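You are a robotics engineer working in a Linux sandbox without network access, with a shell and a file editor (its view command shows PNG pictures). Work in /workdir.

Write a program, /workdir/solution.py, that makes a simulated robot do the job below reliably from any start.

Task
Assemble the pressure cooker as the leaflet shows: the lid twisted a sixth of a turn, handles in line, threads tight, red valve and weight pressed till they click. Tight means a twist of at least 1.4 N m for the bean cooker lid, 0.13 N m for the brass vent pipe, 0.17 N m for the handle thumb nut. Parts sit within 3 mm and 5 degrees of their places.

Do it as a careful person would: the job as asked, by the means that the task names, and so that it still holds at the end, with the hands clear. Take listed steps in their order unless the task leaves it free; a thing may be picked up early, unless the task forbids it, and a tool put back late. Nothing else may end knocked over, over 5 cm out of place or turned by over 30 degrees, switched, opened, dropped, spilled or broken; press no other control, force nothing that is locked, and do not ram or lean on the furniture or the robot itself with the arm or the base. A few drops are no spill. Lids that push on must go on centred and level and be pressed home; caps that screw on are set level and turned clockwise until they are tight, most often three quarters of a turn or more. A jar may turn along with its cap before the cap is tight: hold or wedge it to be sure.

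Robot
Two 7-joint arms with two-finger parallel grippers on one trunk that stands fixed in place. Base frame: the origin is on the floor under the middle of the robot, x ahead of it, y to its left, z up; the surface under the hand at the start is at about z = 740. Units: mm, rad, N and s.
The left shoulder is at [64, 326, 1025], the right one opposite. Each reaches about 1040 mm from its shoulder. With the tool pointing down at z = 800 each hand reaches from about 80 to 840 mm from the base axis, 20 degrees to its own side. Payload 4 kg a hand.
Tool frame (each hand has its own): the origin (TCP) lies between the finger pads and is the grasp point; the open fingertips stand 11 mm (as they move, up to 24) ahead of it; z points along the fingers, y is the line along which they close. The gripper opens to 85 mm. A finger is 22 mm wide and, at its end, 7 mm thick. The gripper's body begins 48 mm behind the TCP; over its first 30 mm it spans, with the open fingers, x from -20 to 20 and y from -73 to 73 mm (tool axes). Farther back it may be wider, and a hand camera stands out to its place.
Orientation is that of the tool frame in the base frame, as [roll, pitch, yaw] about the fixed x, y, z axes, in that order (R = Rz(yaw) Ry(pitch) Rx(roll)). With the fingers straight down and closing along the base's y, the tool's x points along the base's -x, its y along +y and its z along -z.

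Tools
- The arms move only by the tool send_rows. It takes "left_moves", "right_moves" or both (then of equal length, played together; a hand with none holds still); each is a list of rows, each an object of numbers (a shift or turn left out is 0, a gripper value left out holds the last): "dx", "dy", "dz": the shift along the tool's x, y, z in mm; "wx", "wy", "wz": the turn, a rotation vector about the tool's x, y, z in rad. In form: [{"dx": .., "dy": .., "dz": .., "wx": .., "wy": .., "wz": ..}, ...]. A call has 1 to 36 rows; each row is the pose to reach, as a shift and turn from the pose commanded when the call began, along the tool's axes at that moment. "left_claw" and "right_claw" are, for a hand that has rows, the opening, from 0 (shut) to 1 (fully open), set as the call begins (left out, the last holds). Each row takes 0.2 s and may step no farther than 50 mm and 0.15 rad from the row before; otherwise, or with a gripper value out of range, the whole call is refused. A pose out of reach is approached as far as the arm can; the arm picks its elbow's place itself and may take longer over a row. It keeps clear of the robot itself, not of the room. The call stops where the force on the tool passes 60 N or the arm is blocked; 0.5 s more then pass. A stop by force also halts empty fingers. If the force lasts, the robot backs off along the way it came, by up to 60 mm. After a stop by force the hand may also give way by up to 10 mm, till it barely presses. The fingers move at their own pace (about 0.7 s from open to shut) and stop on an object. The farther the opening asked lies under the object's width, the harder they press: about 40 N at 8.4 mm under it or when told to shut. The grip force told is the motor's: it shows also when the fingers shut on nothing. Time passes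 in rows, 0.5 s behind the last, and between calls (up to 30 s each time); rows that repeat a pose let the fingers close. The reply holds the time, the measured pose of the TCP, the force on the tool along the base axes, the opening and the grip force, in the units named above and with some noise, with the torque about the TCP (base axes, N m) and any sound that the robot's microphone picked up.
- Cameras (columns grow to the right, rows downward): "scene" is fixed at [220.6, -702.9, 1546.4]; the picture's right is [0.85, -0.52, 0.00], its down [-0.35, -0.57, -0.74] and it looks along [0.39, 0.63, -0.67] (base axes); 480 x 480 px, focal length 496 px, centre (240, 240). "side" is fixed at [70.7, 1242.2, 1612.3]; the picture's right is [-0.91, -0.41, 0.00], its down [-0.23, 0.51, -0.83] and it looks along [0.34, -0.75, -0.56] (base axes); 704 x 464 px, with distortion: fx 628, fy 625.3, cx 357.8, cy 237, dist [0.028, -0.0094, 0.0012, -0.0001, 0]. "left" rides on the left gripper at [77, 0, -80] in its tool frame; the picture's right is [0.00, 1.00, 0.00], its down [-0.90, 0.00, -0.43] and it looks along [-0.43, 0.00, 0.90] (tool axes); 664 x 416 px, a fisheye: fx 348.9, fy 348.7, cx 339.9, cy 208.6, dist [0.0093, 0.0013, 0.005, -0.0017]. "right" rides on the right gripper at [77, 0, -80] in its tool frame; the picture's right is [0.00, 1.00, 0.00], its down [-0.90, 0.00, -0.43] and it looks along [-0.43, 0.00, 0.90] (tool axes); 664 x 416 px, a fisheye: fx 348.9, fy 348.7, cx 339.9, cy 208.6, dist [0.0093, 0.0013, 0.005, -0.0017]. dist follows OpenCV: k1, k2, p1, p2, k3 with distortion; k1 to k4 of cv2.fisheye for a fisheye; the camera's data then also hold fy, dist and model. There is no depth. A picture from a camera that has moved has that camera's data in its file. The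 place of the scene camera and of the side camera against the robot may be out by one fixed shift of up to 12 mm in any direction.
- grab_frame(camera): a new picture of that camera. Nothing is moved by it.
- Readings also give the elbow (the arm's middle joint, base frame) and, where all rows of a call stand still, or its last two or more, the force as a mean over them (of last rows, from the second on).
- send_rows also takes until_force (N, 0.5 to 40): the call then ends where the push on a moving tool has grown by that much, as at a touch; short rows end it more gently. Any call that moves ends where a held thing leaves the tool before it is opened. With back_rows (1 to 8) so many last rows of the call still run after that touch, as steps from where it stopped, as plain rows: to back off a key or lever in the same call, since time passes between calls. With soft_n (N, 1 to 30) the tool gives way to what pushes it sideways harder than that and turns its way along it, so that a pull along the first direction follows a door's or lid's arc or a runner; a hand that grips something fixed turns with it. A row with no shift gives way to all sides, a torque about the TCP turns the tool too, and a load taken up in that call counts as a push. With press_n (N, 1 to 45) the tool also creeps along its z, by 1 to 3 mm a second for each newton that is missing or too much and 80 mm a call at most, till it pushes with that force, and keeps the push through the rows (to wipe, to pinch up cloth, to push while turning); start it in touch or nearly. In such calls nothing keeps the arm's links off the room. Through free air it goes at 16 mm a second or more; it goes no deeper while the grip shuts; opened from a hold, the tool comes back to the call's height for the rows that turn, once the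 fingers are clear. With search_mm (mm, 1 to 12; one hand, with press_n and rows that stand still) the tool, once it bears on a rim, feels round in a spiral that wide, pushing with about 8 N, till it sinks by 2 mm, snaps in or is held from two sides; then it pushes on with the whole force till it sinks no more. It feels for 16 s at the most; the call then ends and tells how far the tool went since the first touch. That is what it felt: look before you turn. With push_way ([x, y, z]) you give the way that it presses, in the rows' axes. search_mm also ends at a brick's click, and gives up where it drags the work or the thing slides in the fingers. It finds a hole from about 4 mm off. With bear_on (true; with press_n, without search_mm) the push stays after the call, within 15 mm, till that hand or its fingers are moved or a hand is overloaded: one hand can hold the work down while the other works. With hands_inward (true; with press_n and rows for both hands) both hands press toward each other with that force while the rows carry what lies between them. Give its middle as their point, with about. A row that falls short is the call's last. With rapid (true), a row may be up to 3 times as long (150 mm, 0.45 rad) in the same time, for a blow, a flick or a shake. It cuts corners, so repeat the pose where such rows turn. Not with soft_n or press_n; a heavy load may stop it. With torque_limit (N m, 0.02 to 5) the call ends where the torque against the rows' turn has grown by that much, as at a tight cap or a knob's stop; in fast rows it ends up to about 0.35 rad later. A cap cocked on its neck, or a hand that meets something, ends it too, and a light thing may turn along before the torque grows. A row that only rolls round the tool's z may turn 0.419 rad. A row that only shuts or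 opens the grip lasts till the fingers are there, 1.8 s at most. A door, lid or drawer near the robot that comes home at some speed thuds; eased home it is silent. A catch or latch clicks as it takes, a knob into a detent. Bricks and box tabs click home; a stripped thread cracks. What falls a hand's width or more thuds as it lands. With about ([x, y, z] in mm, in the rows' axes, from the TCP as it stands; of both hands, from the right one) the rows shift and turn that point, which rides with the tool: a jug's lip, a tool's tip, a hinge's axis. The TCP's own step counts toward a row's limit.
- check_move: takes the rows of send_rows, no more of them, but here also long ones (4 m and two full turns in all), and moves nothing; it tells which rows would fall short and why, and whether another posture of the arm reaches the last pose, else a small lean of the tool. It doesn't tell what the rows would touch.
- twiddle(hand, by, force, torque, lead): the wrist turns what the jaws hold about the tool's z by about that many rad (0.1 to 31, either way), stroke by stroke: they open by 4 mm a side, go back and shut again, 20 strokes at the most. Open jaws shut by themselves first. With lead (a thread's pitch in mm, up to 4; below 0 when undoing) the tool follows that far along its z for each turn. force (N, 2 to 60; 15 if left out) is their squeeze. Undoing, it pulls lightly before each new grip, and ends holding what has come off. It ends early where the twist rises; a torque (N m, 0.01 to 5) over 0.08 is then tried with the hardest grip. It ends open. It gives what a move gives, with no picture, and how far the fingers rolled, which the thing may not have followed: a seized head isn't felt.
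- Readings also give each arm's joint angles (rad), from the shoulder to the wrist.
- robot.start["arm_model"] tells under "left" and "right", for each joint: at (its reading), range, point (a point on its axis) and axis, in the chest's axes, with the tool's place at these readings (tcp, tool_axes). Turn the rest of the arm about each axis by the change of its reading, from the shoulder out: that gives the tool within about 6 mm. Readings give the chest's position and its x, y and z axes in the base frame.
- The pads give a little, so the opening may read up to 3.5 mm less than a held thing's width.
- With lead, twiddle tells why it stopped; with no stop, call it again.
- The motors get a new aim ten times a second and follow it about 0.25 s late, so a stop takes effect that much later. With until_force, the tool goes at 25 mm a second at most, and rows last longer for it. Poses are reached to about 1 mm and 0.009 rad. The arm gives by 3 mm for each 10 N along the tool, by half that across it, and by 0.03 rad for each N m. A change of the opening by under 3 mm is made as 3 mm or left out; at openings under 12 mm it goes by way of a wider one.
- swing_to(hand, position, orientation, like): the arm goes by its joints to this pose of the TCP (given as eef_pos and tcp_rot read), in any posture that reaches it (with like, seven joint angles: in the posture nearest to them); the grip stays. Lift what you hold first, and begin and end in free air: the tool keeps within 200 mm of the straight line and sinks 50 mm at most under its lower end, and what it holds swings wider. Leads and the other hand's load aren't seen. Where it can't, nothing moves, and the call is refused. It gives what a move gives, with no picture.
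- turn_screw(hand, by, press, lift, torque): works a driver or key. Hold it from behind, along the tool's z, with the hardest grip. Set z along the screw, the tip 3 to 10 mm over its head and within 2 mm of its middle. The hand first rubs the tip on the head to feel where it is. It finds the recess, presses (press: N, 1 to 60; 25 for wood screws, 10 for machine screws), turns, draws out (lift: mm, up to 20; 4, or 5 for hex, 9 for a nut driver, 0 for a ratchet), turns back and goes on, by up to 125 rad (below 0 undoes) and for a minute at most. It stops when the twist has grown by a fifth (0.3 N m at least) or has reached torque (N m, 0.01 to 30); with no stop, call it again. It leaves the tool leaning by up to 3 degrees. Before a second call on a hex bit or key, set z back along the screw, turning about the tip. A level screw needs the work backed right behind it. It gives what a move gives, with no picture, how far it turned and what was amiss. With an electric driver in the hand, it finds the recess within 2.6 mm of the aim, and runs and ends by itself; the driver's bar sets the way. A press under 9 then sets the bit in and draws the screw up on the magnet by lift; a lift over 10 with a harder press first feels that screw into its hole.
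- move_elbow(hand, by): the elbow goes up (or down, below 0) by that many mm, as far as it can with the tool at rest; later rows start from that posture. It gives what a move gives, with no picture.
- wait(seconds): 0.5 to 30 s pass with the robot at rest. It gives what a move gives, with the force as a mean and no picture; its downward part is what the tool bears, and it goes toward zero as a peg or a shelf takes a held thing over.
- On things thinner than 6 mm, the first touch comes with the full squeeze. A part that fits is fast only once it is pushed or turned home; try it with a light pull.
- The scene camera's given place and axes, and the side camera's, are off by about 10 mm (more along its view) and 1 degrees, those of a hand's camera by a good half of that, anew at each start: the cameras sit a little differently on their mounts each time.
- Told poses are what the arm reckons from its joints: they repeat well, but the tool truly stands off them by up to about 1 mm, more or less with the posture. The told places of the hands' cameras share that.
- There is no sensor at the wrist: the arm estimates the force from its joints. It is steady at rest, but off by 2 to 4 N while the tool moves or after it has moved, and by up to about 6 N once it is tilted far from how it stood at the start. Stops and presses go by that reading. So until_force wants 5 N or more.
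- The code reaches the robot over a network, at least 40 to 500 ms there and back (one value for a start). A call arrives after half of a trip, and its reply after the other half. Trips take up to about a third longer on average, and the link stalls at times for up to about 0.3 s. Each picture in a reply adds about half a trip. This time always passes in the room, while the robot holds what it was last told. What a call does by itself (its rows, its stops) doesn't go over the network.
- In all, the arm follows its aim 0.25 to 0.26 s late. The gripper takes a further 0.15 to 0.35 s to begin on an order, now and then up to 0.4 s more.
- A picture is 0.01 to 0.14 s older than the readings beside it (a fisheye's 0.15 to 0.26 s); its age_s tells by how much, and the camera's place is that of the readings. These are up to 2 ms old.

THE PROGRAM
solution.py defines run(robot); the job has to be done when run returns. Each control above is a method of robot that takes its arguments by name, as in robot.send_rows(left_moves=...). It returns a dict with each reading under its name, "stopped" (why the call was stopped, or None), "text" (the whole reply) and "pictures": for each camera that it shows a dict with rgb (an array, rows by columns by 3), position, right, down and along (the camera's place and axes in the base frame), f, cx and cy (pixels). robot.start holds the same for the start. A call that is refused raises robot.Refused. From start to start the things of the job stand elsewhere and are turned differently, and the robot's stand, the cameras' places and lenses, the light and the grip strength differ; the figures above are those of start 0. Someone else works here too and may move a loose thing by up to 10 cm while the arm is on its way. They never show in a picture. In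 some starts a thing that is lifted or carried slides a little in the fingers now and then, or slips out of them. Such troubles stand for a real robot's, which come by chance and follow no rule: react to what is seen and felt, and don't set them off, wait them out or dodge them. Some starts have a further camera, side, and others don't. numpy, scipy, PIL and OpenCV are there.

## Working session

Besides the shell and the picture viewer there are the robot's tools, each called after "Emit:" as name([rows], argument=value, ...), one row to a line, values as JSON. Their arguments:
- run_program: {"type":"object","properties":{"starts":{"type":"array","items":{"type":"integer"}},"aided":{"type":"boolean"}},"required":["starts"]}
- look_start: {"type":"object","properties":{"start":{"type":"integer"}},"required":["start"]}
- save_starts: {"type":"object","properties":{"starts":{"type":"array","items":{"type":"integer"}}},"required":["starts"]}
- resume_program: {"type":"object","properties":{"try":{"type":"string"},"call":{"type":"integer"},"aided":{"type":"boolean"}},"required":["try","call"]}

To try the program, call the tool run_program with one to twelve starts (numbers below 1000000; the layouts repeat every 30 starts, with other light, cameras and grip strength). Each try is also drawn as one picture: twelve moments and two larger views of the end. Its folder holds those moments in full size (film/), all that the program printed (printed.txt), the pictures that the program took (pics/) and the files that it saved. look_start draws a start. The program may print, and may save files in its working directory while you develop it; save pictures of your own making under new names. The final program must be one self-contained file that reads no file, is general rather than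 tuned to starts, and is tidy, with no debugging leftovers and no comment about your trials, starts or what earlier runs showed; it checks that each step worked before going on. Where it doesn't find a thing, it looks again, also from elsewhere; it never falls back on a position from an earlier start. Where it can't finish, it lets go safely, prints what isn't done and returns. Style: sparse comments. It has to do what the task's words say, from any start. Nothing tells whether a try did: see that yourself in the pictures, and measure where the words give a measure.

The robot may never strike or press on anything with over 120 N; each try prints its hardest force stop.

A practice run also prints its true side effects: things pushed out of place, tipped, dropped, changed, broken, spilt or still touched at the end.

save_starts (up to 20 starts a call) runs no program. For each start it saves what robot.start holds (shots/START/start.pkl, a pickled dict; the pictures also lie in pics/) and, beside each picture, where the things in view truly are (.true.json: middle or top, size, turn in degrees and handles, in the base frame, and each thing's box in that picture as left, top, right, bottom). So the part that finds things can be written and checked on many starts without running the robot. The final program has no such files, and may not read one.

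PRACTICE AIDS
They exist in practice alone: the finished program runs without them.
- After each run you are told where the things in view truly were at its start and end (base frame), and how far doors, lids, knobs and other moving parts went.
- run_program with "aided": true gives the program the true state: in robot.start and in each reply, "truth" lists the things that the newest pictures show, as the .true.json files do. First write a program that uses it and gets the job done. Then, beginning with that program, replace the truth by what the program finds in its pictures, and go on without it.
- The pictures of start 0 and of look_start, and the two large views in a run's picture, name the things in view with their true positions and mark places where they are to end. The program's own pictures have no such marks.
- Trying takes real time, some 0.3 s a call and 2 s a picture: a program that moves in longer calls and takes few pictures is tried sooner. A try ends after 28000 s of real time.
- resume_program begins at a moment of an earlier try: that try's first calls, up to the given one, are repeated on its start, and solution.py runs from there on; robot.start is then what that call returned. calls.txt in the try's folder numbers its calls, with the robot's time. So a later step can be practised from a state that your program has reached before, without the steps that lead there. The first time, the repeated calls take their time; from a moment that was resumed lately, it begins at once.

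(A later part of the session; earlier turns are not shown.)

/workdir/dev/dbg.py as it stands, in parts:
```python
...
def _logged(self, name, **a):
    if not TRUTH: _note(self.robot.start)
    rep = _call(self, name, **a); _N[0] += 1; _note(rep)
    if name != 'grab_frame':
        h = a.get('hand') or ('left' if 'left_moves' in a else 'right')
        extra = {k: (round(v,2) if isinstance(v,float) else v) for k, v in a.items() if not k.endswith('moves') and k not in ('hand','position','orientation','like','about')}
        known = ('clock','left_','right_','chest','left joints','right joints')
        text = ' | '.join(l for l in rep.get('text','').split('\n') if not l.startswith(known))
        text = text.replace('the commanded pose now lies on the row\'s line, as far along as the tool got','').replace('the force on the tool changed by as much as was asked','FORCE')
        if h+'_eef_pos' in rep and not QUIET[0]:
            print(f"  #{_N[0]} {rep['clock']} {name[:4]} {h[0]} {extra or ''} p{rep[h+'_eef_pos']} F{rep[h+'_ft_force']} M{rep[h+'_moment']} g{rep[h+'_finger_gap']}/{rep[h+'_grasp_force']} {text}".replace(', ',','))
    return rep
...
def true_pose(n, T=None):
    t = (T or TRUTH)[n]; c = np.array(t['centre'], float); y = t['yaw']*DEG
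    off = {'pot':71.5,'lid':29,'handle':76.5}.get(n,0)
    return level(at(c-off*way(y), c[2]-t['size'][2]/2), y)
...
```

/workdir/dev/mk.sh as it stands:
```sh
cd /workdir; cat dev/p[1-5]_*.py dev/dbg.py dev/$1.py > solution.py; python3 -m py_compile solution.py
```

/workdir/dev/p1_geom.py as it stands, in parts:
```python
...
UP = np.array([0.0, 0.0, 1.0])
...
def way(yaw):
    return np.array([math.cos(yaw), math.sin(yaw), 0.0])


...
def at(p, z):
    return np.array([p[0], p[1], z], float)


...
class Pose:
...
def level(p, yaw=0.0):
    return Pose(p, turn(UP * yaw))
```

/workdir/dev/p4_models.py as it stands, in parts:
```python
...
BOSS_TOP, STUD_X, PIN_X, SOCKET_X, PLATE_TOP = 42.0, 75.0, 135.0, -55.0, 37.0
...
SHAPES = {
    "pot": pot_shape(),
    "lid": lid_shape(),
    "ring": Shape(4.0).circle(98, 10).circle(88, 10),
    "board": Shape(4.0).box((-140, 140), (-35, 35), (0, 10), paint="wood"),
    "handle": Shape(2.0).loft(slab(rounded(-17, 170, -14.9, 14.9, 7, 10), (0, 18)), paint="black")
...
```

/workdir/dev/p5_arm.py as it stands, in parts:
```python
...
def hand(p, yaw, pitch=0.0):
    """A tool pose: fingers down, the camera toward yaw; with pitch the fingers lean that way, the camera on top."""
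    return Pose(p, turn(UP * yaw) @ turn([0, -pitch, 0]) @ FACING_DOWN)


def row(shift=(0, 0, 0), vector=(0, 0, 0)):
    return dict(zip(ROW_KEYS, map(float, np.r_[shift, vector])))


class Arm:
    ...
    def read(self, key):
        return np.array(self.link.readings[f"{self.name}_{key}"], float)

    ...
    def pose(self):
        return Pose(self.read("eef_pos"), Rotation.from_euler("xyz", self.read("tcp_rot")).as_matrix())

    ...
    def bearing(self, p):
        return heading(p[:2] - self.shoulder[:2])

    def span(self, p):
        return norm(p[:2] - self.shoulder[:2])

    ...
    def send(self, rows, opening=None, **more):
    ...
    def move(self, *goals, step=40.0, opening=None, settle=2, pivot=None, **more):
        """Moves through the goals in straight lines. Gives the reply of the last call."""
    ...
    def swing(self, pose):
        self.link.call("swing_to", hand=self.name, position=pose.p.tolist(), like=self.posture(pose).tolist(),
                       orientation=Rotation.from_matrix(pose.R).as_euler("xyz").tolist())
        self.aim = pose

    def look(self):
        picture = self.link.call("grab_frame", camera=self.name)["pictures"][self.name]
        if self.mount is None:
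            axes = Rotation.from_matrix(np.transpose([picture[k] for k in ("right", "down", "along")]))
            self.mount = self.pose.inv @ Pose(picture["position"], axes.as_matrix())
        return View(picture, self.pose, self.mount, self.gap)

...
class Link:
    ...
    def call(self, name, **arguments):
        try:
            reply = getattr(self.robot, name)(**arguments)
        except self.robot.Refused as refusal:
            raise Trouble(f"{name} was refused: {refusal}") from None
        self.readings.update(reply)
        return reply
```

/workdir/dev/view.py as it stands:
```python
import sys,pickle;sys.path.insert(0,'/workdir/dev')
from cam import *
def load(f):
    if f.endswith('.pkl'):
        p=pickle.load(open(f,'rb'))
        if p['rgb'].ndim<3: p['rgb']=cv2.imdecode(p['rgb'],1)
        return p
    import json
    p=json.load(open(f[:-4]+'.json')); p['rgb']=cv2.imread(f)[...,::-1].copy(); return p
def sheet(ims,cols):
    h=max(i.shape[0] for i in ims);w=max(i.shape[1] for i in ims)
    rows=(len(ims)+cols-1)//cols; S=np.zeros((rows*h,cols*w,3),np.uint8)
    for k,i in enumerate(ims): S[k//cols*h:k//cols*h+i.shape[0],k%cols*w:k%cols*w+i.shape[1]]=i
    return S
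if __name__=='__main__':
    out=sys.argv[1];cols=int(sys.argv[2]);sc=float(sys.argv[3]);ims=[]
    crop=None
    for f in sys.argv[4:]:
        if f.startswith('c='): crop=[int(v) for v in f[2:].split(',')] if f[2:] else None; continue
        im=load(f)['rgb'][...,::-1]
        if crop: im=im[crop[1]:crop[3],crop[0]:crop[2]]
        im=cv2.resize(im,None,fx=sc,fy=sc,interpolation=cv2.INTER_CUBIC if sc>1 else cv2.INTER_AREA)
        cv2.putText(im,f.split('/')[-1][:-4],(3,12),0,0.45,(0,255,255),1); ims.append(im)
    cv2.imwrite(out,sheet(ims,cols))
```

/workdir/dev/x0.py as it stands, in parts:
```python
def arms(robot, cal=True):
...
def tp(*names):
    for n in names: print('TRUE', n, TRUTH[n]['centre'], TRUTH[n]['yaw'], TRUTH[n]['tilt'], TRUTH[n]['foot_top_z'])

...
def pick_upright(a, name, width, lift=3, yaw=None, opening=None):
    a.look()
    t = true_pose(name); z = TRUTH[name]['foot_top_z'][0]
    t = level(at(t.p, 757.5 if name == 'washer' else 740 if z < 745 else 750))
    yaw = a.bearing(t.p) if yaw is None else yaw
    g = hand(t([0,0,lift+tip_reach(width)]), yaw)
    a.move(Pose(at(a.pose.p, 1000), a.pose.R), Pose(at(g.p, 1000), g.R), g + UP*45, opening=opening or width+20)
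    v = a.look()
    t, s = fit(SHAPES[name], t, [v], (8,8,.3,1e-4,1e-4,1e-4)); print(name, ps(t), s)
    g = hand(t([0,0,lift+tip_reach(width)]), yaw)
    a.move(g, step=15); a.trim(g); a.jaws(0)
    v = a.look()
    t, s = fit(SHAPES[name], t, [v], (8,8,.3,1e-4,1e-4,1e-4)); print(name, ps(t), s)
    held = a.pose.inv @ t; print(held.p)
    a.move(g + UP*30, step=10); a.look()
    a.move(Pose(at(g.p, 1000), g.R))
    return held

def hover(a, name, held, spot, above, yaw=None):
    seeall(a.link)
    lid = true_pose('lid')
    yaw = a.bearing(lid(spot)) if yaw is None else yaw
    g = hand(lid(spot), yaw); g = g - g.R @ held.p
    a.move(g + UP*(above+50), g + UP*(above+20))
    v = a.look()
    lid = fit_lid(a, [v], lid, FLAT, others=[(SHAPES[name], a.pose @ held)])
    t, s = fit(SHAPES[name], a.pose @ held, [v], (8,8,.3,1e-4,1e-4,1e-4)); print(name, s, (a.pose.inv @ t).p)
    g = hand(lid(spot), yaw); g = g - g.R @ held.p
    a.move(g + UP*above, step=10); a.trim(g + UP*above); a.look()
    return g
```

Emit:
resume_program(try="025_start4", call=121, aided=true)

```text
start 4: the program ran to its end; ended at 256 s after 61 calls; force stops 0; side effects: pc nut is still touched; picture: runs/026_start4/film.png
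truly, at the start (base frame, mm): bean cooker pot middle [600.0, -32.0, 801.0], turned -90.0 degrees; cooker sealing ring middle [707.0, -404.0, 745.0], turned -65.0 degrees; cooker lid handle middle [424.0, 100.0, 749.0], turned -85.0 degrees; valve washer middle [459.0, -220.0, 759.0], turned -93.0 degrees; bean cooker lid middle [651.0, 401.0, 773.0], turned 27.0 degrees; handle thumb nut middle [411.0, -102.0, 746.0], turned -78.0 degrees; red safety valve middle [736.0, -146.0, 750.0], turned -131.0 degrees; brass vent pipe middle [586.0, -402.0, 749.0], turned 163.0 degrees; valve weight middle [401.0, -39.0, 756.0], turned -8.0 degrees; valve board middle [455.0, -275.0, 753.0], turned -93.0 degrees
truly, at the end (base frame, mm): bean cooker pot middle [588.0, -29.0, 801.0], turned -92.0 degrees; cooker lid handle middle [587.0, -110.0, 900.0], turned -91.0 degrees; valve washer middle [459.0, -220.0, 759.0], turned -93.0 degrees; bean cooker lid middle [589.0, 13.0, 888.0], turned -92.0 degrees; handle thumb nut middle [591.0, -32.0, 933.0], turned -43.0 degrees; red safety valve middle [736.0, -146.0, 750.0], turned -131.0 degrees; brass vent pipe middle [584.0, -405.0, 750.0], turned 175.0 degrees; valve weight middle [401.0, -39.0, 756.0], turned -8.0 degrees; valve board middle [455.0, -275.0, 753.0], turned -93.0 degrees; pressure cooker leaflet middle [960.0, 40.0, 873.0], turned -88.0 degrees
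ook right
  #8 191.7 send r {'right_claw': 0.52} p[410.1,-102.5,811.6] F[-1.7,0.0,-0.9] M[-0.04,-0.37,0.08] g44.4/0.1 
  #9 look right
nut [ 411.9 -102.8  740. ] yaw -0.0 tilt 0.0 0.29172768247617303
  #10 193.5 send r  p[412.2,-102.5,767.1] F[0.2,-2.2,-1.6] M[0.26,-0.13,0.16] g44.9/0.0 
  #11 194.8 send r  p[412.3,-102.5,767.3] F[0.1,-2.2,-1.3] M[0.27,-0.13,0.16] g44.9/0.1 
  #12 196.0 send r  p[412.1,-102.4,766.1] F[0.2,-2.1,-0.1] M[0.22,-0.09,0.13] g44.4/0.1 
  #13 197.2 send r  p[412.0,-103.7,767.0] F[-0.7,-1.5,-0.8] M[0.24,-0.18,0.11] g44.9/0.0 
  #14 198.5 send r  p[411.3,-102.2,767.0] F[-0.9,-1.4,-0.7] M[0.18,-0.24,0.15] g44.4/0.1 
  #15 199.9 send r {'right_claw': 0.0} p[411.3,-102.2,767.0] F[-0.8,-1.4,-0.5] M[0.18,-0.23,0.15] g24.4/43.9 
  #16 200.9 send r  p[411.3,-102.2,767.0] F[-0.9,-1.2,-0.5] M[0.15,-0.24,0.15] g24.4/44.1 
  #17 look right
nut [ 411.3 -102.   740.1] yaw 0.0 tilt 0.0 0.3973403472408398
[ 0.1 -0.2 26.9]
  #18 202.8 send r  p[412.0,-103.0,796.7] F[0.8,-0.9,-2.1] M[0.13,0.08,0.06] g24.4/43.9 
  #19 look right
  #20 205.2 send r  p[412.7,-103.4,999.9] F[-1.0,-1.9,-0.3] M[-0.01,-0.25,0.09] g24.4/43.5 
  #22 207.6 send r  p[591.3,-31.9,970.3] F[1.2,-1.7,-0.4] M[0.07,0.17,0.23] g24.4/43.4 
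  #23 look right
lid fit [592.6  43.1 854.9] -90.69 score 0.27
nut 0.46963406700184723 [-0.2 -0.1 27.1]
  #24 209.2 send r  p[591.0,-32.4,951.1] F[0.5,-2.8,0.8] M[0.27,0.03,-0.03] g24.4/43.8 
  #25 210.5 send r  p[592.0,-31.9,951.0] F[0.0,-2.6,0.5] M[0.03,0.06,0.01] g24.4/43.9 
  #26 211.7 send r  p[592.1,-31.9,951.1] F[0.2,-2.6,0.5] M[0.04,0.08,0.01] g24.4/44.0 
  #27 212.9 send r  p[591.2,-32.2,950.5] F[-0.9,-2.9,-1.8] M[0.31,-0.22,-0.06] g24.4/43.9 
  #28 214.1 send r  p[591.2,-32.2,950.6] F[-0.9,-2.8,-2.1] M[0.3,-0.21,-0.06] g24.4/43.8 
  #29 look right
off (0, 0) real [-0.4 -0.1] went 4.2 of 14 shift [0.5 0. ] F [-1.  -1.1 -1.5] ['stopped in row 5 (right hand): the force']
off (1, 0) real [ 0.9 -0.2] went 5.0 of 14 shift [0. 0.] F [-0.4 -3.2 -0.1] ['stopped in row 5 (right hand): the force']
off (-1, 0) real [-0.8  0.1] went 11.9 of 14 shift [ 0.2 -0.8] F [ 4.1 -2.4 -1. ] ['stopped in row 7 (right hand): the force']
off (2, 0) real [ 1.9 -0.3] went 5.6 of 14 shift [0.  0.1] F [ 0.3 -2.3 -1.4] ['stopped in row 6 (right hand): the force']
off (0, 2) real [-0.3  2.1] went 5.9 of 14 shift [0.1 0.3] F [-1.5 -1.1 -0.1] ['stopped in row 5 (right hand): the force']
  #61 256.3 send r  p[591.5,-32.1,951.3] F[1.6,-1.8,-2.1] M[0.04,0.26,0.06] g23.7/43.5
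```

```bash
cd /workdir; head -9 runs/026_start4/printed.txt | cut -c1-220; python3 dev/view.py v/1.png 2 2.5 c=220,130,460,340 runs/026_start4/v0009.pkl runs/026_start4/v0017.pkl runs/026_start4/v0023.pkl runs/026_start4/v0029.pkl; python3 - <<'EOF'
import sys; sys.path.insert(0,'/workdir/dev')
from view import load
t=load('/workdir/runs/026_start4/v0029.pkl')['truth']
for n in ('lid','pot','handle','nut'): print(n,t[n]['centre'],t[n]['yaw'])
EOF
```

```text
  #1 179.0 send l {'until_force': 8} p[590.9,-61.6,917.9] F[-0.5,1.9,0.7] M[-0.31,-0.12,0.0] g29.9/43.4 stopped in row 14 (left hand): FORCE; 
  #2 180.4 send l {'left_claw': 0.53} p[590.9,-61.6,917.8] F[-0.5,1.8,0.9] M[-0.27,-0.09,-0.01] g45.3/0.0 
  #3 181.5 send l  p[590.9,-61.6,917.9] F[-0.4,1.8,0.9] M[-0.27,-0.09,-0.01] g45.3/0.0 
  #4 183.1 send l  p[591.9,-62.4,1010.7] F[-0.2,-0.2,-1.3] M[-0.2,0.03,-0.04] g45.3/0.1 
  #5 look left
TRUE handle [591.0, -109.0, 900.0] -90.0 0 [891.0, 909.0]
  #6 187.3 send l  p[451.0,419.9,1050.8] F[-0.6,0.6,-2.8] M[-0.13,-0.13,-0.07] g45.3/0.0 
  #7 look right
  #8 191.7 send r {'right_claw': 0.52} p[410.1,-102.5,811.6] F[-1.7,0.0,-0.9] M[-0.04,-0.37,0.08] g44.4/0.1 
lid [591.0, 14.0, 888.0] -90.0
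pot [591.0, -29.0, 801.0] -91.0
handle [591.0, -109.0, 900.0] -90.0
nut [591.0, -31.0, 930.0] -48.0
```

View /workdir/v/1.png

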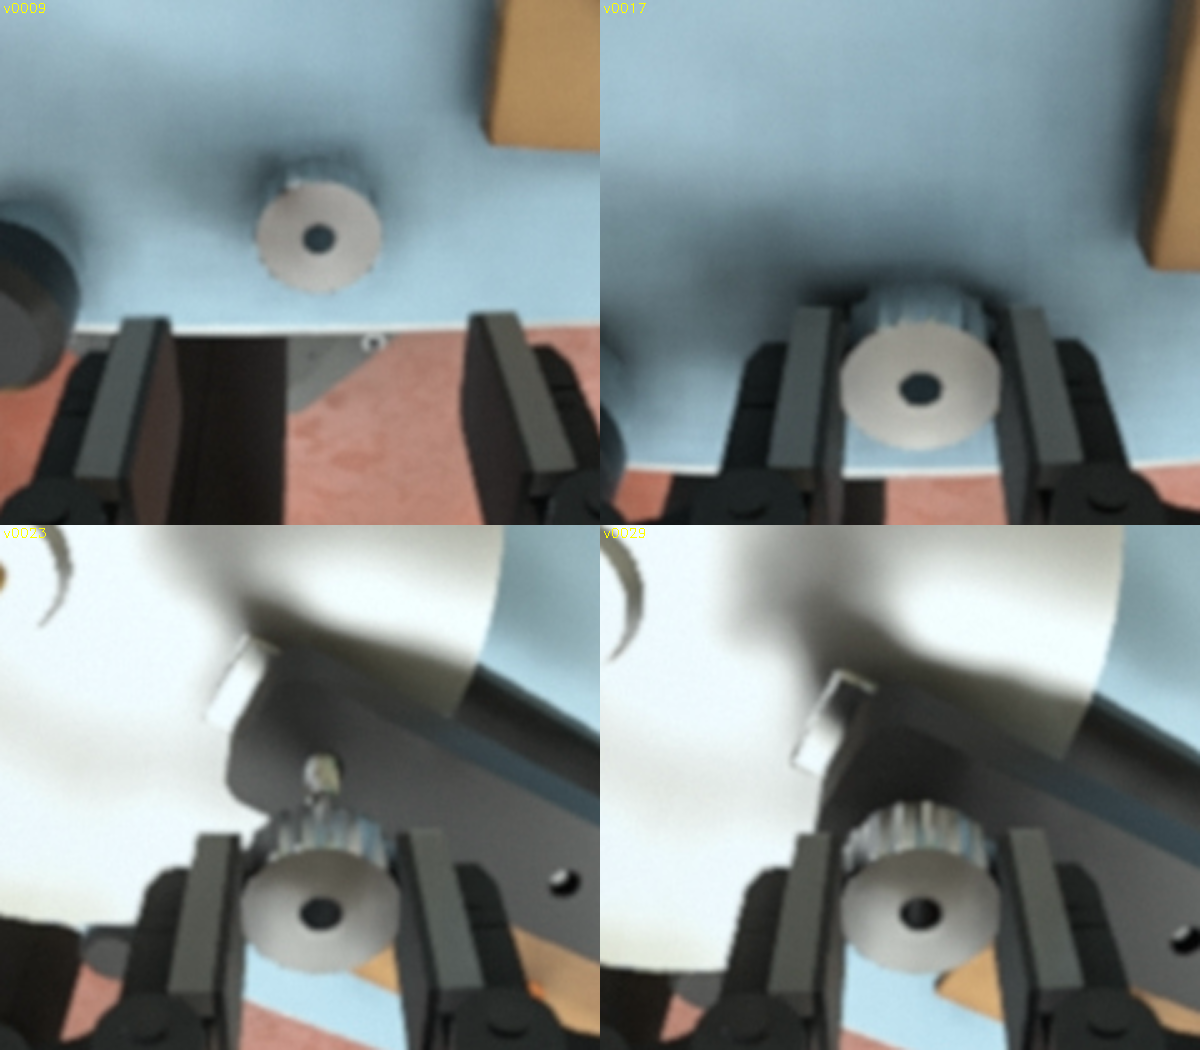

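```bash
cd /workdir; cat > dev/e5b.py <<'EOF'

def run(robot):
    link, L, R = arms(robot, False)
    R.move(R.pose - UP*3, step=3)
    R.send([row()]*4, press_n=8, search_mm=4)
    R.look(); tp('nut','lid')
    for k in range(3):
        r = link.call('twiddle', hand='right', by=6.3, force=15, torque=0.25, lead=1.0)
        R.aim = R.pose
        R.look(); tp('nut','lid')
        if 'twist' in r['text']: break
    R.move(R.pose + UP*50); R.look(); tp('nut')
EOF
cat dev/x0.py dev/e5b.py > dev/e5.py; sh dev/mk.sh e5; sed -n 148,150p runs/026_start4/calls.txt
```

```text
148 212.9 s send_rows
149 214.1 s send_rows
150 214.3 s grab_frame
```

Emit:
resume_program(try="026_start4", call=149, aided=true)

```text
start 4: the program ran to its end; ended at 332 s after 11 calls; force stops 0; side effects: none; picture: runs/027_start4/film.png
truly, at the start (base frame, mm): bean cooker pot middle [600.0, -32.0, 801.0], turned -90.0 degrees; cooker sealing ring middle [707.0, -404.0, 745.0], turned -65.0 degrees; cooker lid handle middle [424.0, 100.0, 749.0], turned -85.0 degrees; valve washer middle [459.0, -220.0, 759.0], turned -93.0 degrees; bean cooker lid middle [651.0, 401.0, 773.0], turned 27.0 degrees; handle thumb nut middle [411.0, -102.0, 746.0], turned -78.0 degrees; red safety valve middle [736.0, -146.0, 750.0], turned -131.0 degrees; brass vent pipe middle [586.0, -402.0, 749.0], turned 163.0 degrees; valve weight middle [401.0, -39.0, 756.0], turned -8.0 degrees; valve board middle [455.0, -275.0, 753.0], turned -93.0 degrees
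truly, at the end (base frame, mm): bean cooker pot middle [590.0, -23.0, 801.0], turned -97.0 degrees; cooker lid handle middle [582.0, -104.0, 900.0], turned -97.0 degrees; valve washer middle [459.0, -220.0, 759.0], turned -93.0 degrees; bean cooker lid middle [595.0, 19.0, 888.0], turned -96.0 degrees; handle thumb nut middle [590.0, -27.0, 918.0], turned -47.0 degrees; red safety valve middle [736.0, -146.0, 750.0], turned -131.0 degrees; brass vent pipe middle [584.0, -405.0, 750.0], turned 175.0 degrees; valve weight middle [401.0, -39.0, 756.0], turned -8.0 degrees; valve board middle [455.0, -275.0, 753.0], turned -93.0 degrees; pressure cooker leaflet middle [960.0, 40.0, 873.0], turned -88.0 degrees
  #1 215.4 send r  p[591.5,-32.0,947.9] F[-1.1,-2.0,-1.6] M[0.16,-0.21,0.06] g23.9/44.0 
  #2 232.6 send r {'press_n': 8,'search_mm': 4} p[590.1,-27.4,940.1] F[-7.3,-4.2,6.9] M[-0.08,-0.26,-0.08] g23.7/43.6 the right tool went since the first touch: [-1.5,4.9,-6.7]
  #3 look right
TRUE nut [589.0, -27.0, 921.0] -45.0 0 [915.0, 927.0]
TRUE lid [595.0, 19.0, 888.0] -97.0 0 [855.0, 921.0]
  #4 265.2 twid r {'by': 6.3,'force': 15,'torque': 0.25,'lead': 1.0} p[591.5,-27.4,939.2] F[-1.0,-1.7,-0.7] M[0.26,-0.08,-0.02] g36.1/0.1 fingers rolled: 6.301 | strokes: 4
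  #5 look right
TRUE nut [590.0, -27.0, 920.0] -46.0 0 [914.0, 926.0]
TRUE lid [596.0, 19.0, 888.0] -97.0 0 [855.0, 921.0]
  #6 297.9 twid r {'by': 6.3,'force': 15,'torque': 0.25,'lead': 1.0} p[590.6,-27.2,938.3] F[0.2,-2.9,0.2] M[0.29,0.11,-0.02] g36.1/0.0 fingers rolled: 6.301 | strokes: 4
  #7 look right
TRUE nut [590.0, -27.0, 919.0] -47.0 0 [913.0, 925.0]
TRUE lid [596.0, 19.0, 888.0] -97.0 0 [855.0, 921.0]
  #8 330.6 twid r {'by': 6.3,'force': 15,'torque': 0.25,'lead': 1.0} p[590.7,-26.9,937.2] F[0.9,-0.5,-1.0] M[-0.2,0.11,0.04] g36.1/0.0 fingers rolled: 6.301 | strokes: 4
  #9 look right
TRUE nut [590.0, -27.0, 918.0] -47.0 0 [912.0, 924.0]
TRUE lid [595.0, 19.0, 888.0] -96.0 0 [855.0, 921.0]
  #10 332.2 send r  p[590.9,-27.2,987.3] F[-0.1,-2.1,-2.4] M[0.27,0.07,0.07] g36.1/0.0 
  #11 look right
TRUE nut [590.0, -27.0, 918.0] -47.0 0 [912.0, 924.0]
```

```bash
cd /workdir; python3 - <<'EOF'
s=open('dev/x0.py').read()
s=s.replace("others=[(SHAPES[name], a.pose @ held)])\n    t, s","others=[(SHAPES[name], a.pose @ held), (SHAPES['handle'], lid @ level([STUD_X,0,PLATE_TOP]))])\n    t, s")
s=s.replace("    lid = true_pose('lid')\n    yaw","    lid = true_pose('lid'); lid.p[2] = 854.5\n    yaw")
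open('dev/x0.py','w').write(s)
EOF
cat > dev/e5b.py <<'EOF'

def run(robot):
    link, L, R = arms(robot, False)
    for k in range(3):
        r = link.call('twiddle', hand='right', by=25, force=15, torque=0.25, lead=1.0)
        R.aim = R.pose
        R.look(); tp('nut','lid')
        if 'fingers rolled: 2' not in r['text']: break
    R.move(R.pose + UP*50); R.look(); tp('nut')
    held = pick_upright(R, 'valve', 18, lift=10, yaw=0.)
    g = hover(R, 'valve', held, [SOCKET_X,0,40], 3)
    R.move(g - UP*12, step=1.5, until_force=6, settle=0); R.look(); tp('valve','lid')
    for k in range(3):
        R.move(R.pose - UP*14, step=1.5, until_force=15+10*k, settle=0); R.look(); tp('valve','lid')
EOF
cat dev/x0.py dev/e5b.py > dev/e5.py; sh dev/mk.sh e5
```

```text
(no output)
```

Emit:
resume_program(try="027_start4", call=157, aided=true)

```text
start 4: the program crashed; ended at 399 s after 7 calls; force stops 0; side effects: none; picture: runs/028_start4/film.png
truly, at the start (base frame, mm): bean cooker pot middle [600.0, -32.0, 801.0], turned -90.0 degrees; cooker sealing ring middle [707.0, -404.0, 745.0], turned -65.0 degrees; cooker lid handle middle [424.0, 100.0, 749.0], turned -85.0 degrees; valve washer middle [459.0, -220.0, 759.0], turned -93.0 degrees; bean cooker lid middle [651.0, 401.0, 773.0], turned 27.0 degrees; handle thumb nut middle [411.0, -102.0, 746.0], turned -78.0 degrees; red safety valve middle [736.0, -146.0, 750.0], turned -131.0 degrees; brass vent pipe middle [586.0, -402.0, 749.0], turned 163.0 degrees; valve weight middle [401.0, -39.0, 756.0], turned -8.0 degrees; valve board middle [455.0, -275.0, 753.0], turned -93.0 degrees
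truly, at the end (base frame, mm): bean cooker pot middle [590.0, -24.0, 801.0], turned -96.0 degrees; cooker lid handle middle [583.0, -104.0, 900.0], turned -96.0 degrees; valve washer middle [459.0, -220.0, 759.0], turned -93.0 degrees; bean cooker lid middle [595.0, 19.0, 888.0], turned -96.0 degrees; handle thumb nut middle [590.0, -27.0, 916.0], turned 142.0 degrees; red safety valve middle [736.0, -146.0, 750.0], turned -131.0 degrees; brass vent pipe middle [584.0, -405.0, 750.0], turned 175.0 degrees; valve weight middle [401.0, -39.0, 756.0], turned -8.0 degrees; pressure cooker leaflet middle [960.0, 40.0, 873.0], turned -88.0 degrees; valve board middle [455.0, -275.0, 753.0], turned -93.0 degrees
  #1 393.2 twid r {'by': 25,'force': 15,'torque': 0.25,'lead': 1.0} p[590.2,-27.6,934.9] F[-0.2,-2.7,-1.4] M[0.07,0.01,0.11] g36.1/0.1 fingers rolled: 15.533 | strokes: 6
  #2 look right
TRUE nut [590.0, -27.0, 916.0] 142.0 0 [910.0, 922.0]
TRUE lid [595.0, 19.0, 888.0] -96.0 0 [855.0, 921.0]
  #3 394.8 send r  p[590.2,-28.3,984.7] F[1.3,-0.9,-0.7] M[-0.07,0.06,0.01] g36.1/0.0 
  #4 look right
TRUE nut [590.0, -27.0, 916.0] 142.0 0 [910.0, 922.0]
  #5 look right
  #6 399.3 send r {'right_claw': 0.45} p[703.2,-119.4,998.9] F[0.5,-1.1,-1.8] M[-0.04,0.07,-0.01] g38.9/0.1 right hand out of reach,approached as far as the arm can: row 17 (row 17: joint 4 at its end (1 is at the shoulder); short by 5.0 mm and 0.052 rad)
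Traceback (most recent call last):
  File "solution.py", line 750, in run
    held = pick_upright(R, 'valve', 18, lift=10, yaw=0.)
  File "solution.py", line 717, in pick_upright
    a.move(Pose(at(a.pose.p, 1000), a.pose.R), Pose(at(g.p, 1000), g.R), g + UP*45, opening=opening or width+20)
    ~~~~~~^^^^^^^^^^^^^^^^^^^^^^^^^^^^^^^^^^^^^^^^^^^^^^^^^^^^^^^^^^^^^^^^^^^^^^^^^^^^^^^^^^^^^^^^^^^^^^^^^^^^^^
  File "solution.py", line 512, in move
    reply = self.send(rows + rows[-1:] * (2 if poses else settle), opening, **more)
  File "solution.py", line 609, in _sent
    r = _send(self, *a, **k); m = self.pose.p - self.aim.p
  File "solution.py", line 475, in send
    reply = self.link.call("send_rows", **more)
  File "solution.py", line 583, in _logged
    rep = _call(self, name, **a); _N[0] += 1; _note(rep)
  File "solution.py", line 568, in call
    raise Trouble(f"{name} was refused: {refusal}") from None
<run_path>.Trouble: send_rows was refused: row 1 steps farther than a row can; nothing moved
```

```bash
cd /workdir; python3 - <<'EOF'
s=open('dev/x0.py').read()
s=s.replace("a.move(Pose(at(a.pose.p, 1000), a.pose.R), Pose(at(g.p, 1000), g.R), g + UP*45,","a.move(high(a, a.pose), high(a, g), g + UP*45,")
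s=s.replace("a.move(Pose(at(g.p, 1000), g.R))","a.move(high(a, g))")
s+='''
def high(a, g, z=990):
    p = at(g.p, z)
    if a.span(p) > 650: p -= way(a.bearing(p))*(a.span(p)-650)
    return Pose(p, g.R)
'''
open('dev/x0.py','w').write(s)
s=open('dev/dbg.py').read()
s=s.replace("known = ('clock','left_','right_','chest','left joints','right joints')","known = ('clock','left_','right_','chest','left joints allow','right joints allow')")
s=s.replace("        if h+'_eef_pos' in rep and","        if name == 'twiddle': text += str({k: v for k, v in rep.items() if not k.startswith(known) and k not in ('text','truth','pictures')})\n        if h+'_eef_pos' in rep and")
open('dev/dbg.py','w').write(s)
EOF
cat > dev/e5b.py <<'EOF'

def run(robot):
    link, L, R = arms(robot, False)
    r = link.call('twiddle', hand='right', by=3, force=15, torque=0.25, lead=1.0)
    R.aim = R.pose
    R.move(R.pose + UP*50); R.look(); tp('nut')
    held = pick_upright(R, 'valve', 18, lift=10, yaw=0.)
    g = hover(R, 'valve', held, [SOCKET_X,0,40], 3)
    R.move(g - UP*12, step=1.5, until_force=6, settle=0); R.look(); tp('valve','lid')
    for k in range(3):
        R.move(R.pose - UP*14, step=1.5, until_force=15+10*k, settle=0); R.look(); tp('valve','lid')
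EOF
cat dev/x0.py dev/e5b.py > dev/e5.py; sh dev/mk.sh e5
```

```text
(no output)
```

Emit:
resume_program(try="028_start4", call=158, aided=true)

```text
start 4: the program ran to its end; ended at 457 s after 32 calls; force stops 0; side effects: pc plug is still touched; picture: runs/029_start4/film.png
truly, at the start (base frame, mm): bean cooker pot middle [600.0, -32.0, 801.0], turned -90.0 degrees; cooker sealing ring middle [707.0, -404.0, 745.0], turned -65.0 degrees; cooker lid handle middle [424.0, 100.0, 749.0], turned -85.0 degrees; valve washer middle [459.0, -220.0, 759.0], turned -93.0 degrees; bean cooker lid middle [651.0, 401.0, 773.0], turned 27.0 degrees; handle thumb nut middle [411.0, -102.0, 746.0], turned -78.0 degrees; red safety valve middle [736.0, -146.0, 750.0], turned -131.0 degrees; brass vent pipe middle [586.0, -402.0, 749.0], turned 163.0 degrees; valve weight middle [401.0, -39.0, 756.0], turned -8.0 degrees; valve board middle [455.0, -275.0, 753.0], turned -93.0 degrees
truly, at the end (base frame, mm): bean cooker pot middle [590.0, -24.0, 801.0], turned -96.0 degrees; cooker lid handle middle [583.0, -104.0, 900.0], turned -96.0 degrees; valve washer middle [459.0, -220.0, 759.0], turned -93.0 degrees; bean cooker lid middle [595.0, 19.0, 888.0], turned -96.0 degrees; handle thumb nut middle [590.0, -27.0, 915.0], turned -29.0 degrees; red safety valve middle [604.0, 102.0, 897.0], turned -93.0 degrees; brass vent pipe middle [584.0, -405.0, 750.0], turned 175.0 degrees; valve weight middle [401.0, -39.0, 756.0], turned -8.0 degrees; pressure cooker leaflet middle [960.0, 40.0, 873.0], turned -88.0 degrees; valve board middle [455.0, -275.0, 753.0], turned -93.0 degrees

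  #8 428.5 send r  p[737.1,-147.2,774.3] F[0.0,0.0,-1.5] M[-0.13,-0.06,0.05] g38.9/0.0 
  #9 429.7 send r  p[736.5,-145.9,773.7] F[-0.3,-0.9,-1.7] M[-0.09,-0.16,0.01] g38.9/0.1 
  #10 430.9 send r  p[737.4,-147.1,773.6] F[0.3,-1.0,-0.1] M[-0.02,-0.15,-0.03] g38.9/0.0 
  #11 432.2 send r  p[736.6,-145.7,773.7] F[-0.2,0.2,-1.9] M[-0.17,-0.24,0.19] g38.9/0.1 
  #12 433.4 send r  p[736.9,-147.2,774.3] F[-0.7,-1.0,-2.6] M[-0.05,-0.18,0.1] g38.9/0.0 
  #13 434.8 send r {'right_claw': 0.0} p[736.8,-147.1,774.3] F[-0.8,-0.9,-2.5] M[-0.06,-0.2,0.1] g17.7/44.1 
  #14 435.9 send r  p[736.8,-147.1,774.3] F[-0.7,-1.0,-2.6] M[-0.04,-0.19,0.1] g17.7/43.9 
  #15 look right
valve [ 736.2 -146.7  739.8] yaw -0.0 tilt 0.0 0.39112881473886324
[-0.8 -0.6 34.5]
  #16 437.7 send r  p[736.6,-145.8,804.3] F[0.0,-1.7,-1.2] M[0.18,0.06,0.12] g17.7/43.4 
  #17 look right
  #18 439.9 send r  p[686.3,-159.8,990.4] F[-1.4,-1.5,-0.6] M[0.0,-0.37,-0.01] g17.7/43.3 
  #20 442.7 send r  p[609.8,82.1,981.0] F[-0.4,-1.6,-2.2] M[0.07,-0.1,0.2] g17.7/43.5 right hand out of reach,approached as far as the arm can: row 7 (row 7: joint 4 at its end (1 is at the shoulder); short by 21.0 mm and 0.052 rad)
  #21 look right
lid fit [599.5  47.9 854.2] -95.52 score 0.35
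valve 0.39163069309217485 [-1.5 -0.2 34.5]
  #22 445.2 send r  p[605.4,102.1,931.9] F[1.3,-2.2,-0.5] M[0.14,0.08,-0.01] g17.7/43.4 
  #23 446.4 send r  p[605.8,102.7,931.5] F[0.5,-1.9,-0.8] M[0.15,-0.03,0.02] g17.7/44.2 
  #24 look right
  #25 448.4 send r {'until_force': 6} p[606.0,102.9,928.7] F[1.7,-1.2,1.4] M[0.08,0.09,0.1] g17.7/43.5 stopped in row 6 (right hand): FORCE; 
  #26 look right
TRUE valve [605.0, 103.0, 905.0] -93.0 0 [894.0, 915.0]
TRUE lid [595.0, 19.0, 888.0] -96.0 0 [855.0, 921.0]
  #27 451.5 send r {'until_force': 15} p[605.9,102.9,928.2] F[1.0,-1.0,0.8] M[0.05,0.04,0.18] g17.7/43.7 stopped in row 10 (right hand): FORCE; 
  #28 look right
TRUE valve [605.0, 103.0, 904.0] -93.0 0 [894.0, 914.0]
TRUE lid [595.0, 19.0, 888.0] -96.0 0 [855.0, 921.0]
  #29 454.3 send r {'until_force': 25} p[606.5,103.0,928.4] F[-1.4,-3.6,16.1] M[0.09,0.21,0.18] g17.7/43.9 
  #30 look right
TRUE valve [605.0, 103.0, 904.0] -93.0 0 [894.0, 914.0]
TRUE lid [595.0, 19.0, 888.0] -96.0 0 [855.0, 921.0]
  #31 457.1 send r {'until_force': 35} p[605.8,102.0,920.6] F[-4.3,-7.5,23.1] M[0.17,0.38,0.18] g17.7/44.4 heard: snap
  #32 look right
TRUE valve [604.0, 102.0, 897.0] -93.0 0 [887.0, 907.0]
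TRUE lid [595.0, 19.0, 888.0] -96.0 0 [855.0, 921.0]
```

```bash
cd /workdir; cat > dev/e6b.py <<'EOF'

Link.call = _call
def run(robot):
    link, L, R = arms(robot, False)
    a = R
    g = hand([700, -330, 950], 0.0)
    a.swing(g)
    def test(name, steps, n=3):
        p0 = a.pose.p; c = np.zeros(3); out = []
        for d in steps:
            d = np.array(d, float); c += d
            link.call('send_rows', right_moves=[row(d*[1,-1,-1])]*n)
            out.append(a.pose.p - p0 - c)
        out = np.array(out)
        print(name)
        for k in range(3): print('  ', 'xyz'[k], ' '.join('%.1f' % e for e in out[:,k]))
    test('y', [(0,.25,0)]*12 + [(0,-.25,0)]*12)
    test('x', [(.25,0,0)]*12 + [(-.25,0,0)]*12)
    test('z', [(0,0,-1)]*12 + [(0,0,1)]*12)
    test('back', [(0,5,0),(0,-5,0),(0,-5,0),(0,5,0)]*3 + [(5,0,0),(-5,0,0),(-5,0,0),(5,0,0)]*3)
    test('zback', [(0,0,10),(0,0,-10)]*6)
EOF
cat dev/x0.py dev/e6b.py > dev/e6.py; sh dev/mk.sh e6
```

```text
(no output)
```

Emit:
run_program(starts=[4,9])

```text
start 4: the program ran to its end; ended at 141 s after 109 calls; force stops 0; side effects: none; picture: runs/030_start4/film.png
truly, at the start (base frame, mm): bean cooker pot middle [600.0, -32.0, 801.0], turned -90.0 degrees; cooker sealing ring middle [707.0, -404.0, 745.0], turned -65.0 degrees; cooker lid handle middle [424.0, 100.0, 749.0], turned -85.0 degrees; valve washer middle [459.0, -220.0, 759.0], turned -93.0 degrees; bean cooker lid middle [651.0, 401.0, 773.0], turned 27.0 degrees; handle thumb nut middle [411.0, -102.0, 746.0], turned -78.0 degrees; red safety valve middle [736.0, -146.0, 750.0], turned -131.0 degrees; brass vent pipe middle [586.0, -402.0, 749.0], turned 163.0 degrees; valve weight middle [401.0, -39.0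, 756.0], turned -8.0 degrees; valve board middle [455.0, -275.0, 753.0], turned -93.0 degrees
truly, at the end (base frame, mm): bean cooker pot middle [600.0, -32.0, 801.0], turned -90.0 degrees; cooker sealing ring middle [707.0, -404.0, 745.0], turned -65.0 degrees; cooker lid handle middle [424.0, 100.0, 749.0], turned -85.0 degrees; valve washer middle [459.0, -220.0, 759.0], turned -93.0 degrees; bean cooker lid middle [651.0, 401.0, 773.0], turned 27.0 degrees; handle thumb nut middle [411.0, -102.0, 746.0], turned -78.0 degrees; red safety valve middle [736.0, -146.0, 750.0], turned -131.0 degrees; brass vent pipe middle [586.0, -402.0, 749.0], turned 163.0 degrees; valve weight middle [401.0, -39.0, 756.0], turned -8.0 degrees; valve board middle [455.0, -275.0, 753.0], turned -93.0 degrees
y
   x 0.0 0.0 0.0 0.1 0.1 0.1 0.1 0.1 0.3 0.3 0.3 0.2 0.2 0.3 0.3 0.2 0.1 0.1 0.1 0.1 0.1 -0.1 -0.1 -0.1
   y -0.1 -0.4 -0.6 0.0 -0.2 -0.5 -0.8 -1.0 -0.4 -0.6 -0.9 -1.1 -0.9 -0.6 -0.4 -0.1 -0.6 -0.4 -0.1 0.1 0.4 -0.3 -0.1 0.2
   z 0.0 0.0 0.0 -0.1 0.0 0.0 0.0 0.0 -0.1 -0.1 -0.1 -0.1 -0.1 -0.1 -0.1 -0.1 -0.3 -0.3 -0.3 -0.3 -0.3 -0.2 -0.3 -0.3
x
   x -0.2 0.2 -0.0 -0.3 -0.5 -0.8 -1.0 -0.2 -0.4 -0.6 -0.9 -0.1 0.1 -0.3 -0.0 0.2 0.1 0.2 -0.4 -0.2 0.1 0.3 0.6 -0.1
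   y 0.0 -0.5 -0.5 -0.5 -0.5 -0.5 -0.5 -0.6 -0.6 -0.5 -0.6 0.0 0.0 0.2 0.2 0.2 -0.8 -0.8 -0.4 -0.4 -0.4 -0.4 -0.4 0.0
   z 0.0 0.0 0.1 0.1 0.1 0.1 0.1 0.0 0.1 0.1 0.1 -0.2 0.1 0.2 0.0 0.1 0.3 0.1 0.1 -0.1 0.0 -0.1 -0.1 0.3
z
   x 0.1 0.1 0.0 -0.1 -0.2 -0.1 -0.2 -0.1 -0.1 -0.2 0.0 -0.2 -0.3 -0.3 -0.2 -0.3 0.0 -0.1 0.0 0.0 -0.1 -0.1 0.0 0.0
   y 0.0 -0.2 0.1 0.0 -0.1 -0.1 -0.1 -0.1 -0.2 -0.1 -0.1 0.0 -0.3 -0.2 -0.1 0.0 0.0 0.1 -0.1 -0.2 -0.1 -0.1 -0.4 -0.3
   z -0.4 -0.2 -0.5 -0.3 -0.5 -0.2 -0.5 -0.4 -0.6 -0.7 -0.6 -0.7 -0.5 -0.5 -0.3 -0.4 -0.3 -0.2 -0.1 0.0 0.1 0.0 0.0 -1.1
back
   x -0.3 -0.3 0.6 -0.2 -0.1 0.7 0.1 -0.4 -0.1 0.3 0.2 0.4 0.0 0.1 0.3 -0.2 0.3 0.4 -0.3 0.4 0.0 0.4 0.1 -0.3
   y 0.3 0.0 0.1 -0.3 -0.3 0.1 0.3 -0.1 0.0 0.5 0.1 0.1 0.1 0.6 0.6 0.1 0.4 0.2 0.2 -0.2 -0.1 -0.2 0.3 -0.2
   z 0.9 0.4 0.4 0.7 1.0 0.9 0.6 0.9 1.1 1.0 0.7 0.5 0.5 0.6 1.1 0.7 0.6 0.4 0.8 1.0 0.4 0.9 0.4 0.1
zback
   x 0.1 0.1 0.5 0.7 0.0 0.3 0.2 0.0 0.4 0.1 0.1 0.0
   y 0.2 0.0 0.1 0.1 0.4 0.3 0.1 0.2 0.2 0.2 0.2 0.2
   z 0.8 0.9 1.0 0.8 0.9 0.7 0.8 0.6 0.7 0.6 0.6 0.7

start 9: the program ran to its end; ended at 159 s after 109 calls; force stops 0; side effects: none; picture: runs/030_start9/film.png
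truly, at the start (base frame, mm): bean cooker pot middle [759.0, 65.0, 801.0], turned -83.0 degrees; cooker sealing ring middle [775.0, -251.0, 745.0], turned -84.0 degrees; cooker lid handle middle [587.0, 231.0, 749.0], turned -99.0 degrees; valve washer middle [561.0, -110.0, 759.0], turned -89.0 degrees; bean cooker lid middle [705.0, 511.0, 773.0], turned 79.0 degrees; handle thumb nut middle [782.0, -355.0, 752.0], turned 66.0 degrees; red safety valve middle [693.0, -293.0, 760.0], turned 166.0 degrees; brass vent pipe middle [511.0, 18.0, 749.0], turned -27.0 degrees; valve weight middle [549.0, -268.0, 766.0], turned 23.0 degrees; valve board middle [562.0, -165.0, 753.0], turned -89.0 degrees
truly, at the end (base frame, mm): bean cooker pot middle [759.0, 65.0, 801.0], turned -83.0 degrees; cooker sealing ring middle [775.0, -251.0, 745.0], turned -84.0 degrees; cooker lid handle middle [587.0, 231.0, 749.0], turned -99.0 degrees; valve washer middle [561.0, -110.0, 759.0], turned -89.0 degrees; bean cooker lid middle [705.0, 511.0, 773.0], turned 79.0 degrees; handle thumb nut middle [782.0, -355.0, 752.0], turned 66.0 degrees; red safety valve middle [693.0, -293.0, 760.0], turned 166.0 degrees; brass vent pipe middle [511.0, 18.0, 749.0], turned -27.0 degrees; valve weight middle [549.0, -268.0, 766.0], turned 23.0 degrees; valve board middle [562.0, -165.0, 753.0], turned -89.0 degrees
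y
   x 0.0 0.0 -0.5 -0.5 -0.5 -0.5 -0.5 0.0 0.0 0.0 0.0 0.0 0.0 0.0 0.0 0.0 0.0 0.2 0.2 -0.5 -0.5 -0.5 0.0 0.0
   y -0.1 -0.4 0.1 -0.2 -0.4 -0.7 -0.9 0.1 -0.1 -0.4 -0.6 -0.9 -0.6 -0.4 -0.1 0.1 0.4 -0.2 0.1 -0.1 0.2 0.4 -0.2 0.0
   z 0.2 0.2 0.3 0.2 0.2 0.2 0.2 0.3 0.4 0.4 0.4 0.4 0.4 0.4 0.4 0.4 0.4 0.1 0.2 0.2 0.1 0.1 -0.1 0.0
x
   x -0.2 -0.5 0.0 -0.2 -0.5 -0.7 -1.0 -1.2 -0.4 -0.6 -0.9 -1.1 -0.9 -0.6 -0.4 -0.1 -0.9 -0.6 -0.4 -0.1 0.1 0.4 -0.4 -0.2
   y 0.0 0.0 0.2 0.2 0.2 0.2 0.2 0.2 0.0 0.0 0.0 0.0 0.0 0.0 0.0 0.0 0.3 0.3 0.3 0.3 0.3 0.3 0.0 0.0
   z 0.0 0.0 0.1 0.2 0.2 0.1 0.1 0.1 -0.1 0.1 0.0 0.0 0.1 0.0 0.0 0.0 0.2 0.0 0.1 0.1 0.1 0.1 0.2 0.0
z
   x 0.0 -0.1 0.0 -0.1 0.1 -0.1 0.0 -0.1 0.0 0.0 -0.1 0.1 0.0 0.0 0.0 0.1 0.1 0.0 0.2 0.3 0.2 0.2 0.1 0.2
   y 0.1 0.0 0.1 -0.1 -0.3 -0.1 -0.2 -0.3 -0.2 -0.1 -0.1 0.0 -0.2 -0.1 0.0 -0.2 -0.3 -0.1 -0.4 -0.2 -0.2 -0.4 -0.2 -0.3
   z 0.1 0.1 0.0 -0.1 -0.1 0.0 0.0 -0.2 0.0 0.1 0.0 -0.1 0.3 0.2 0.2 0.1 0.3 0.3 0.5 0.5 0.5 0.5 0.6 0.5
back
   x -0.3 -0.4 -0.6 0.0 -0.1 -0.1 -0.4 -0.1 0.2 0.3 -0.4 0.2 -0.2 0.3 -0.1 -0.4 -0.6 -0.1 -0.6 0.0 -0.3 0.0 -0.1 0.0
   y 0.6 0.9 0.5 0.4 0.6 0.6 0.5 0.0 0.2 0.4 0.5 0.4 1.0 0.5 0.5 0.1 0.0 0.3 0.6 0.1 0.4 0.2 0.5 0.5
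   z 0.0 0.1 0.1 -0.9 -0.7 -0.5 -0.4 -0.5 -0.5 -0.5 -0.7 -0.7 -0.6 -0.8 -0.1 -0.5 -1.1 -0.4 -0.2 -0.1 -0.4 -0.6 -0.8 -0.7
zback
   x 0.0 -0.1 -0.3 -0.4 -0.4 -0.3 -0.3 -0.4 0.3 -0.6 0.1 -0.1
   y -0.3 -0.2 -0.3 -0.4 -0.2 -0.4 -0.3 -0.4 -0.1 0.0 0.0 0.1
   z 0.1 0.2 0.4 0.6 0.6 0.4 0.5 0.2 0.4 0.2 0.6 0.2
```

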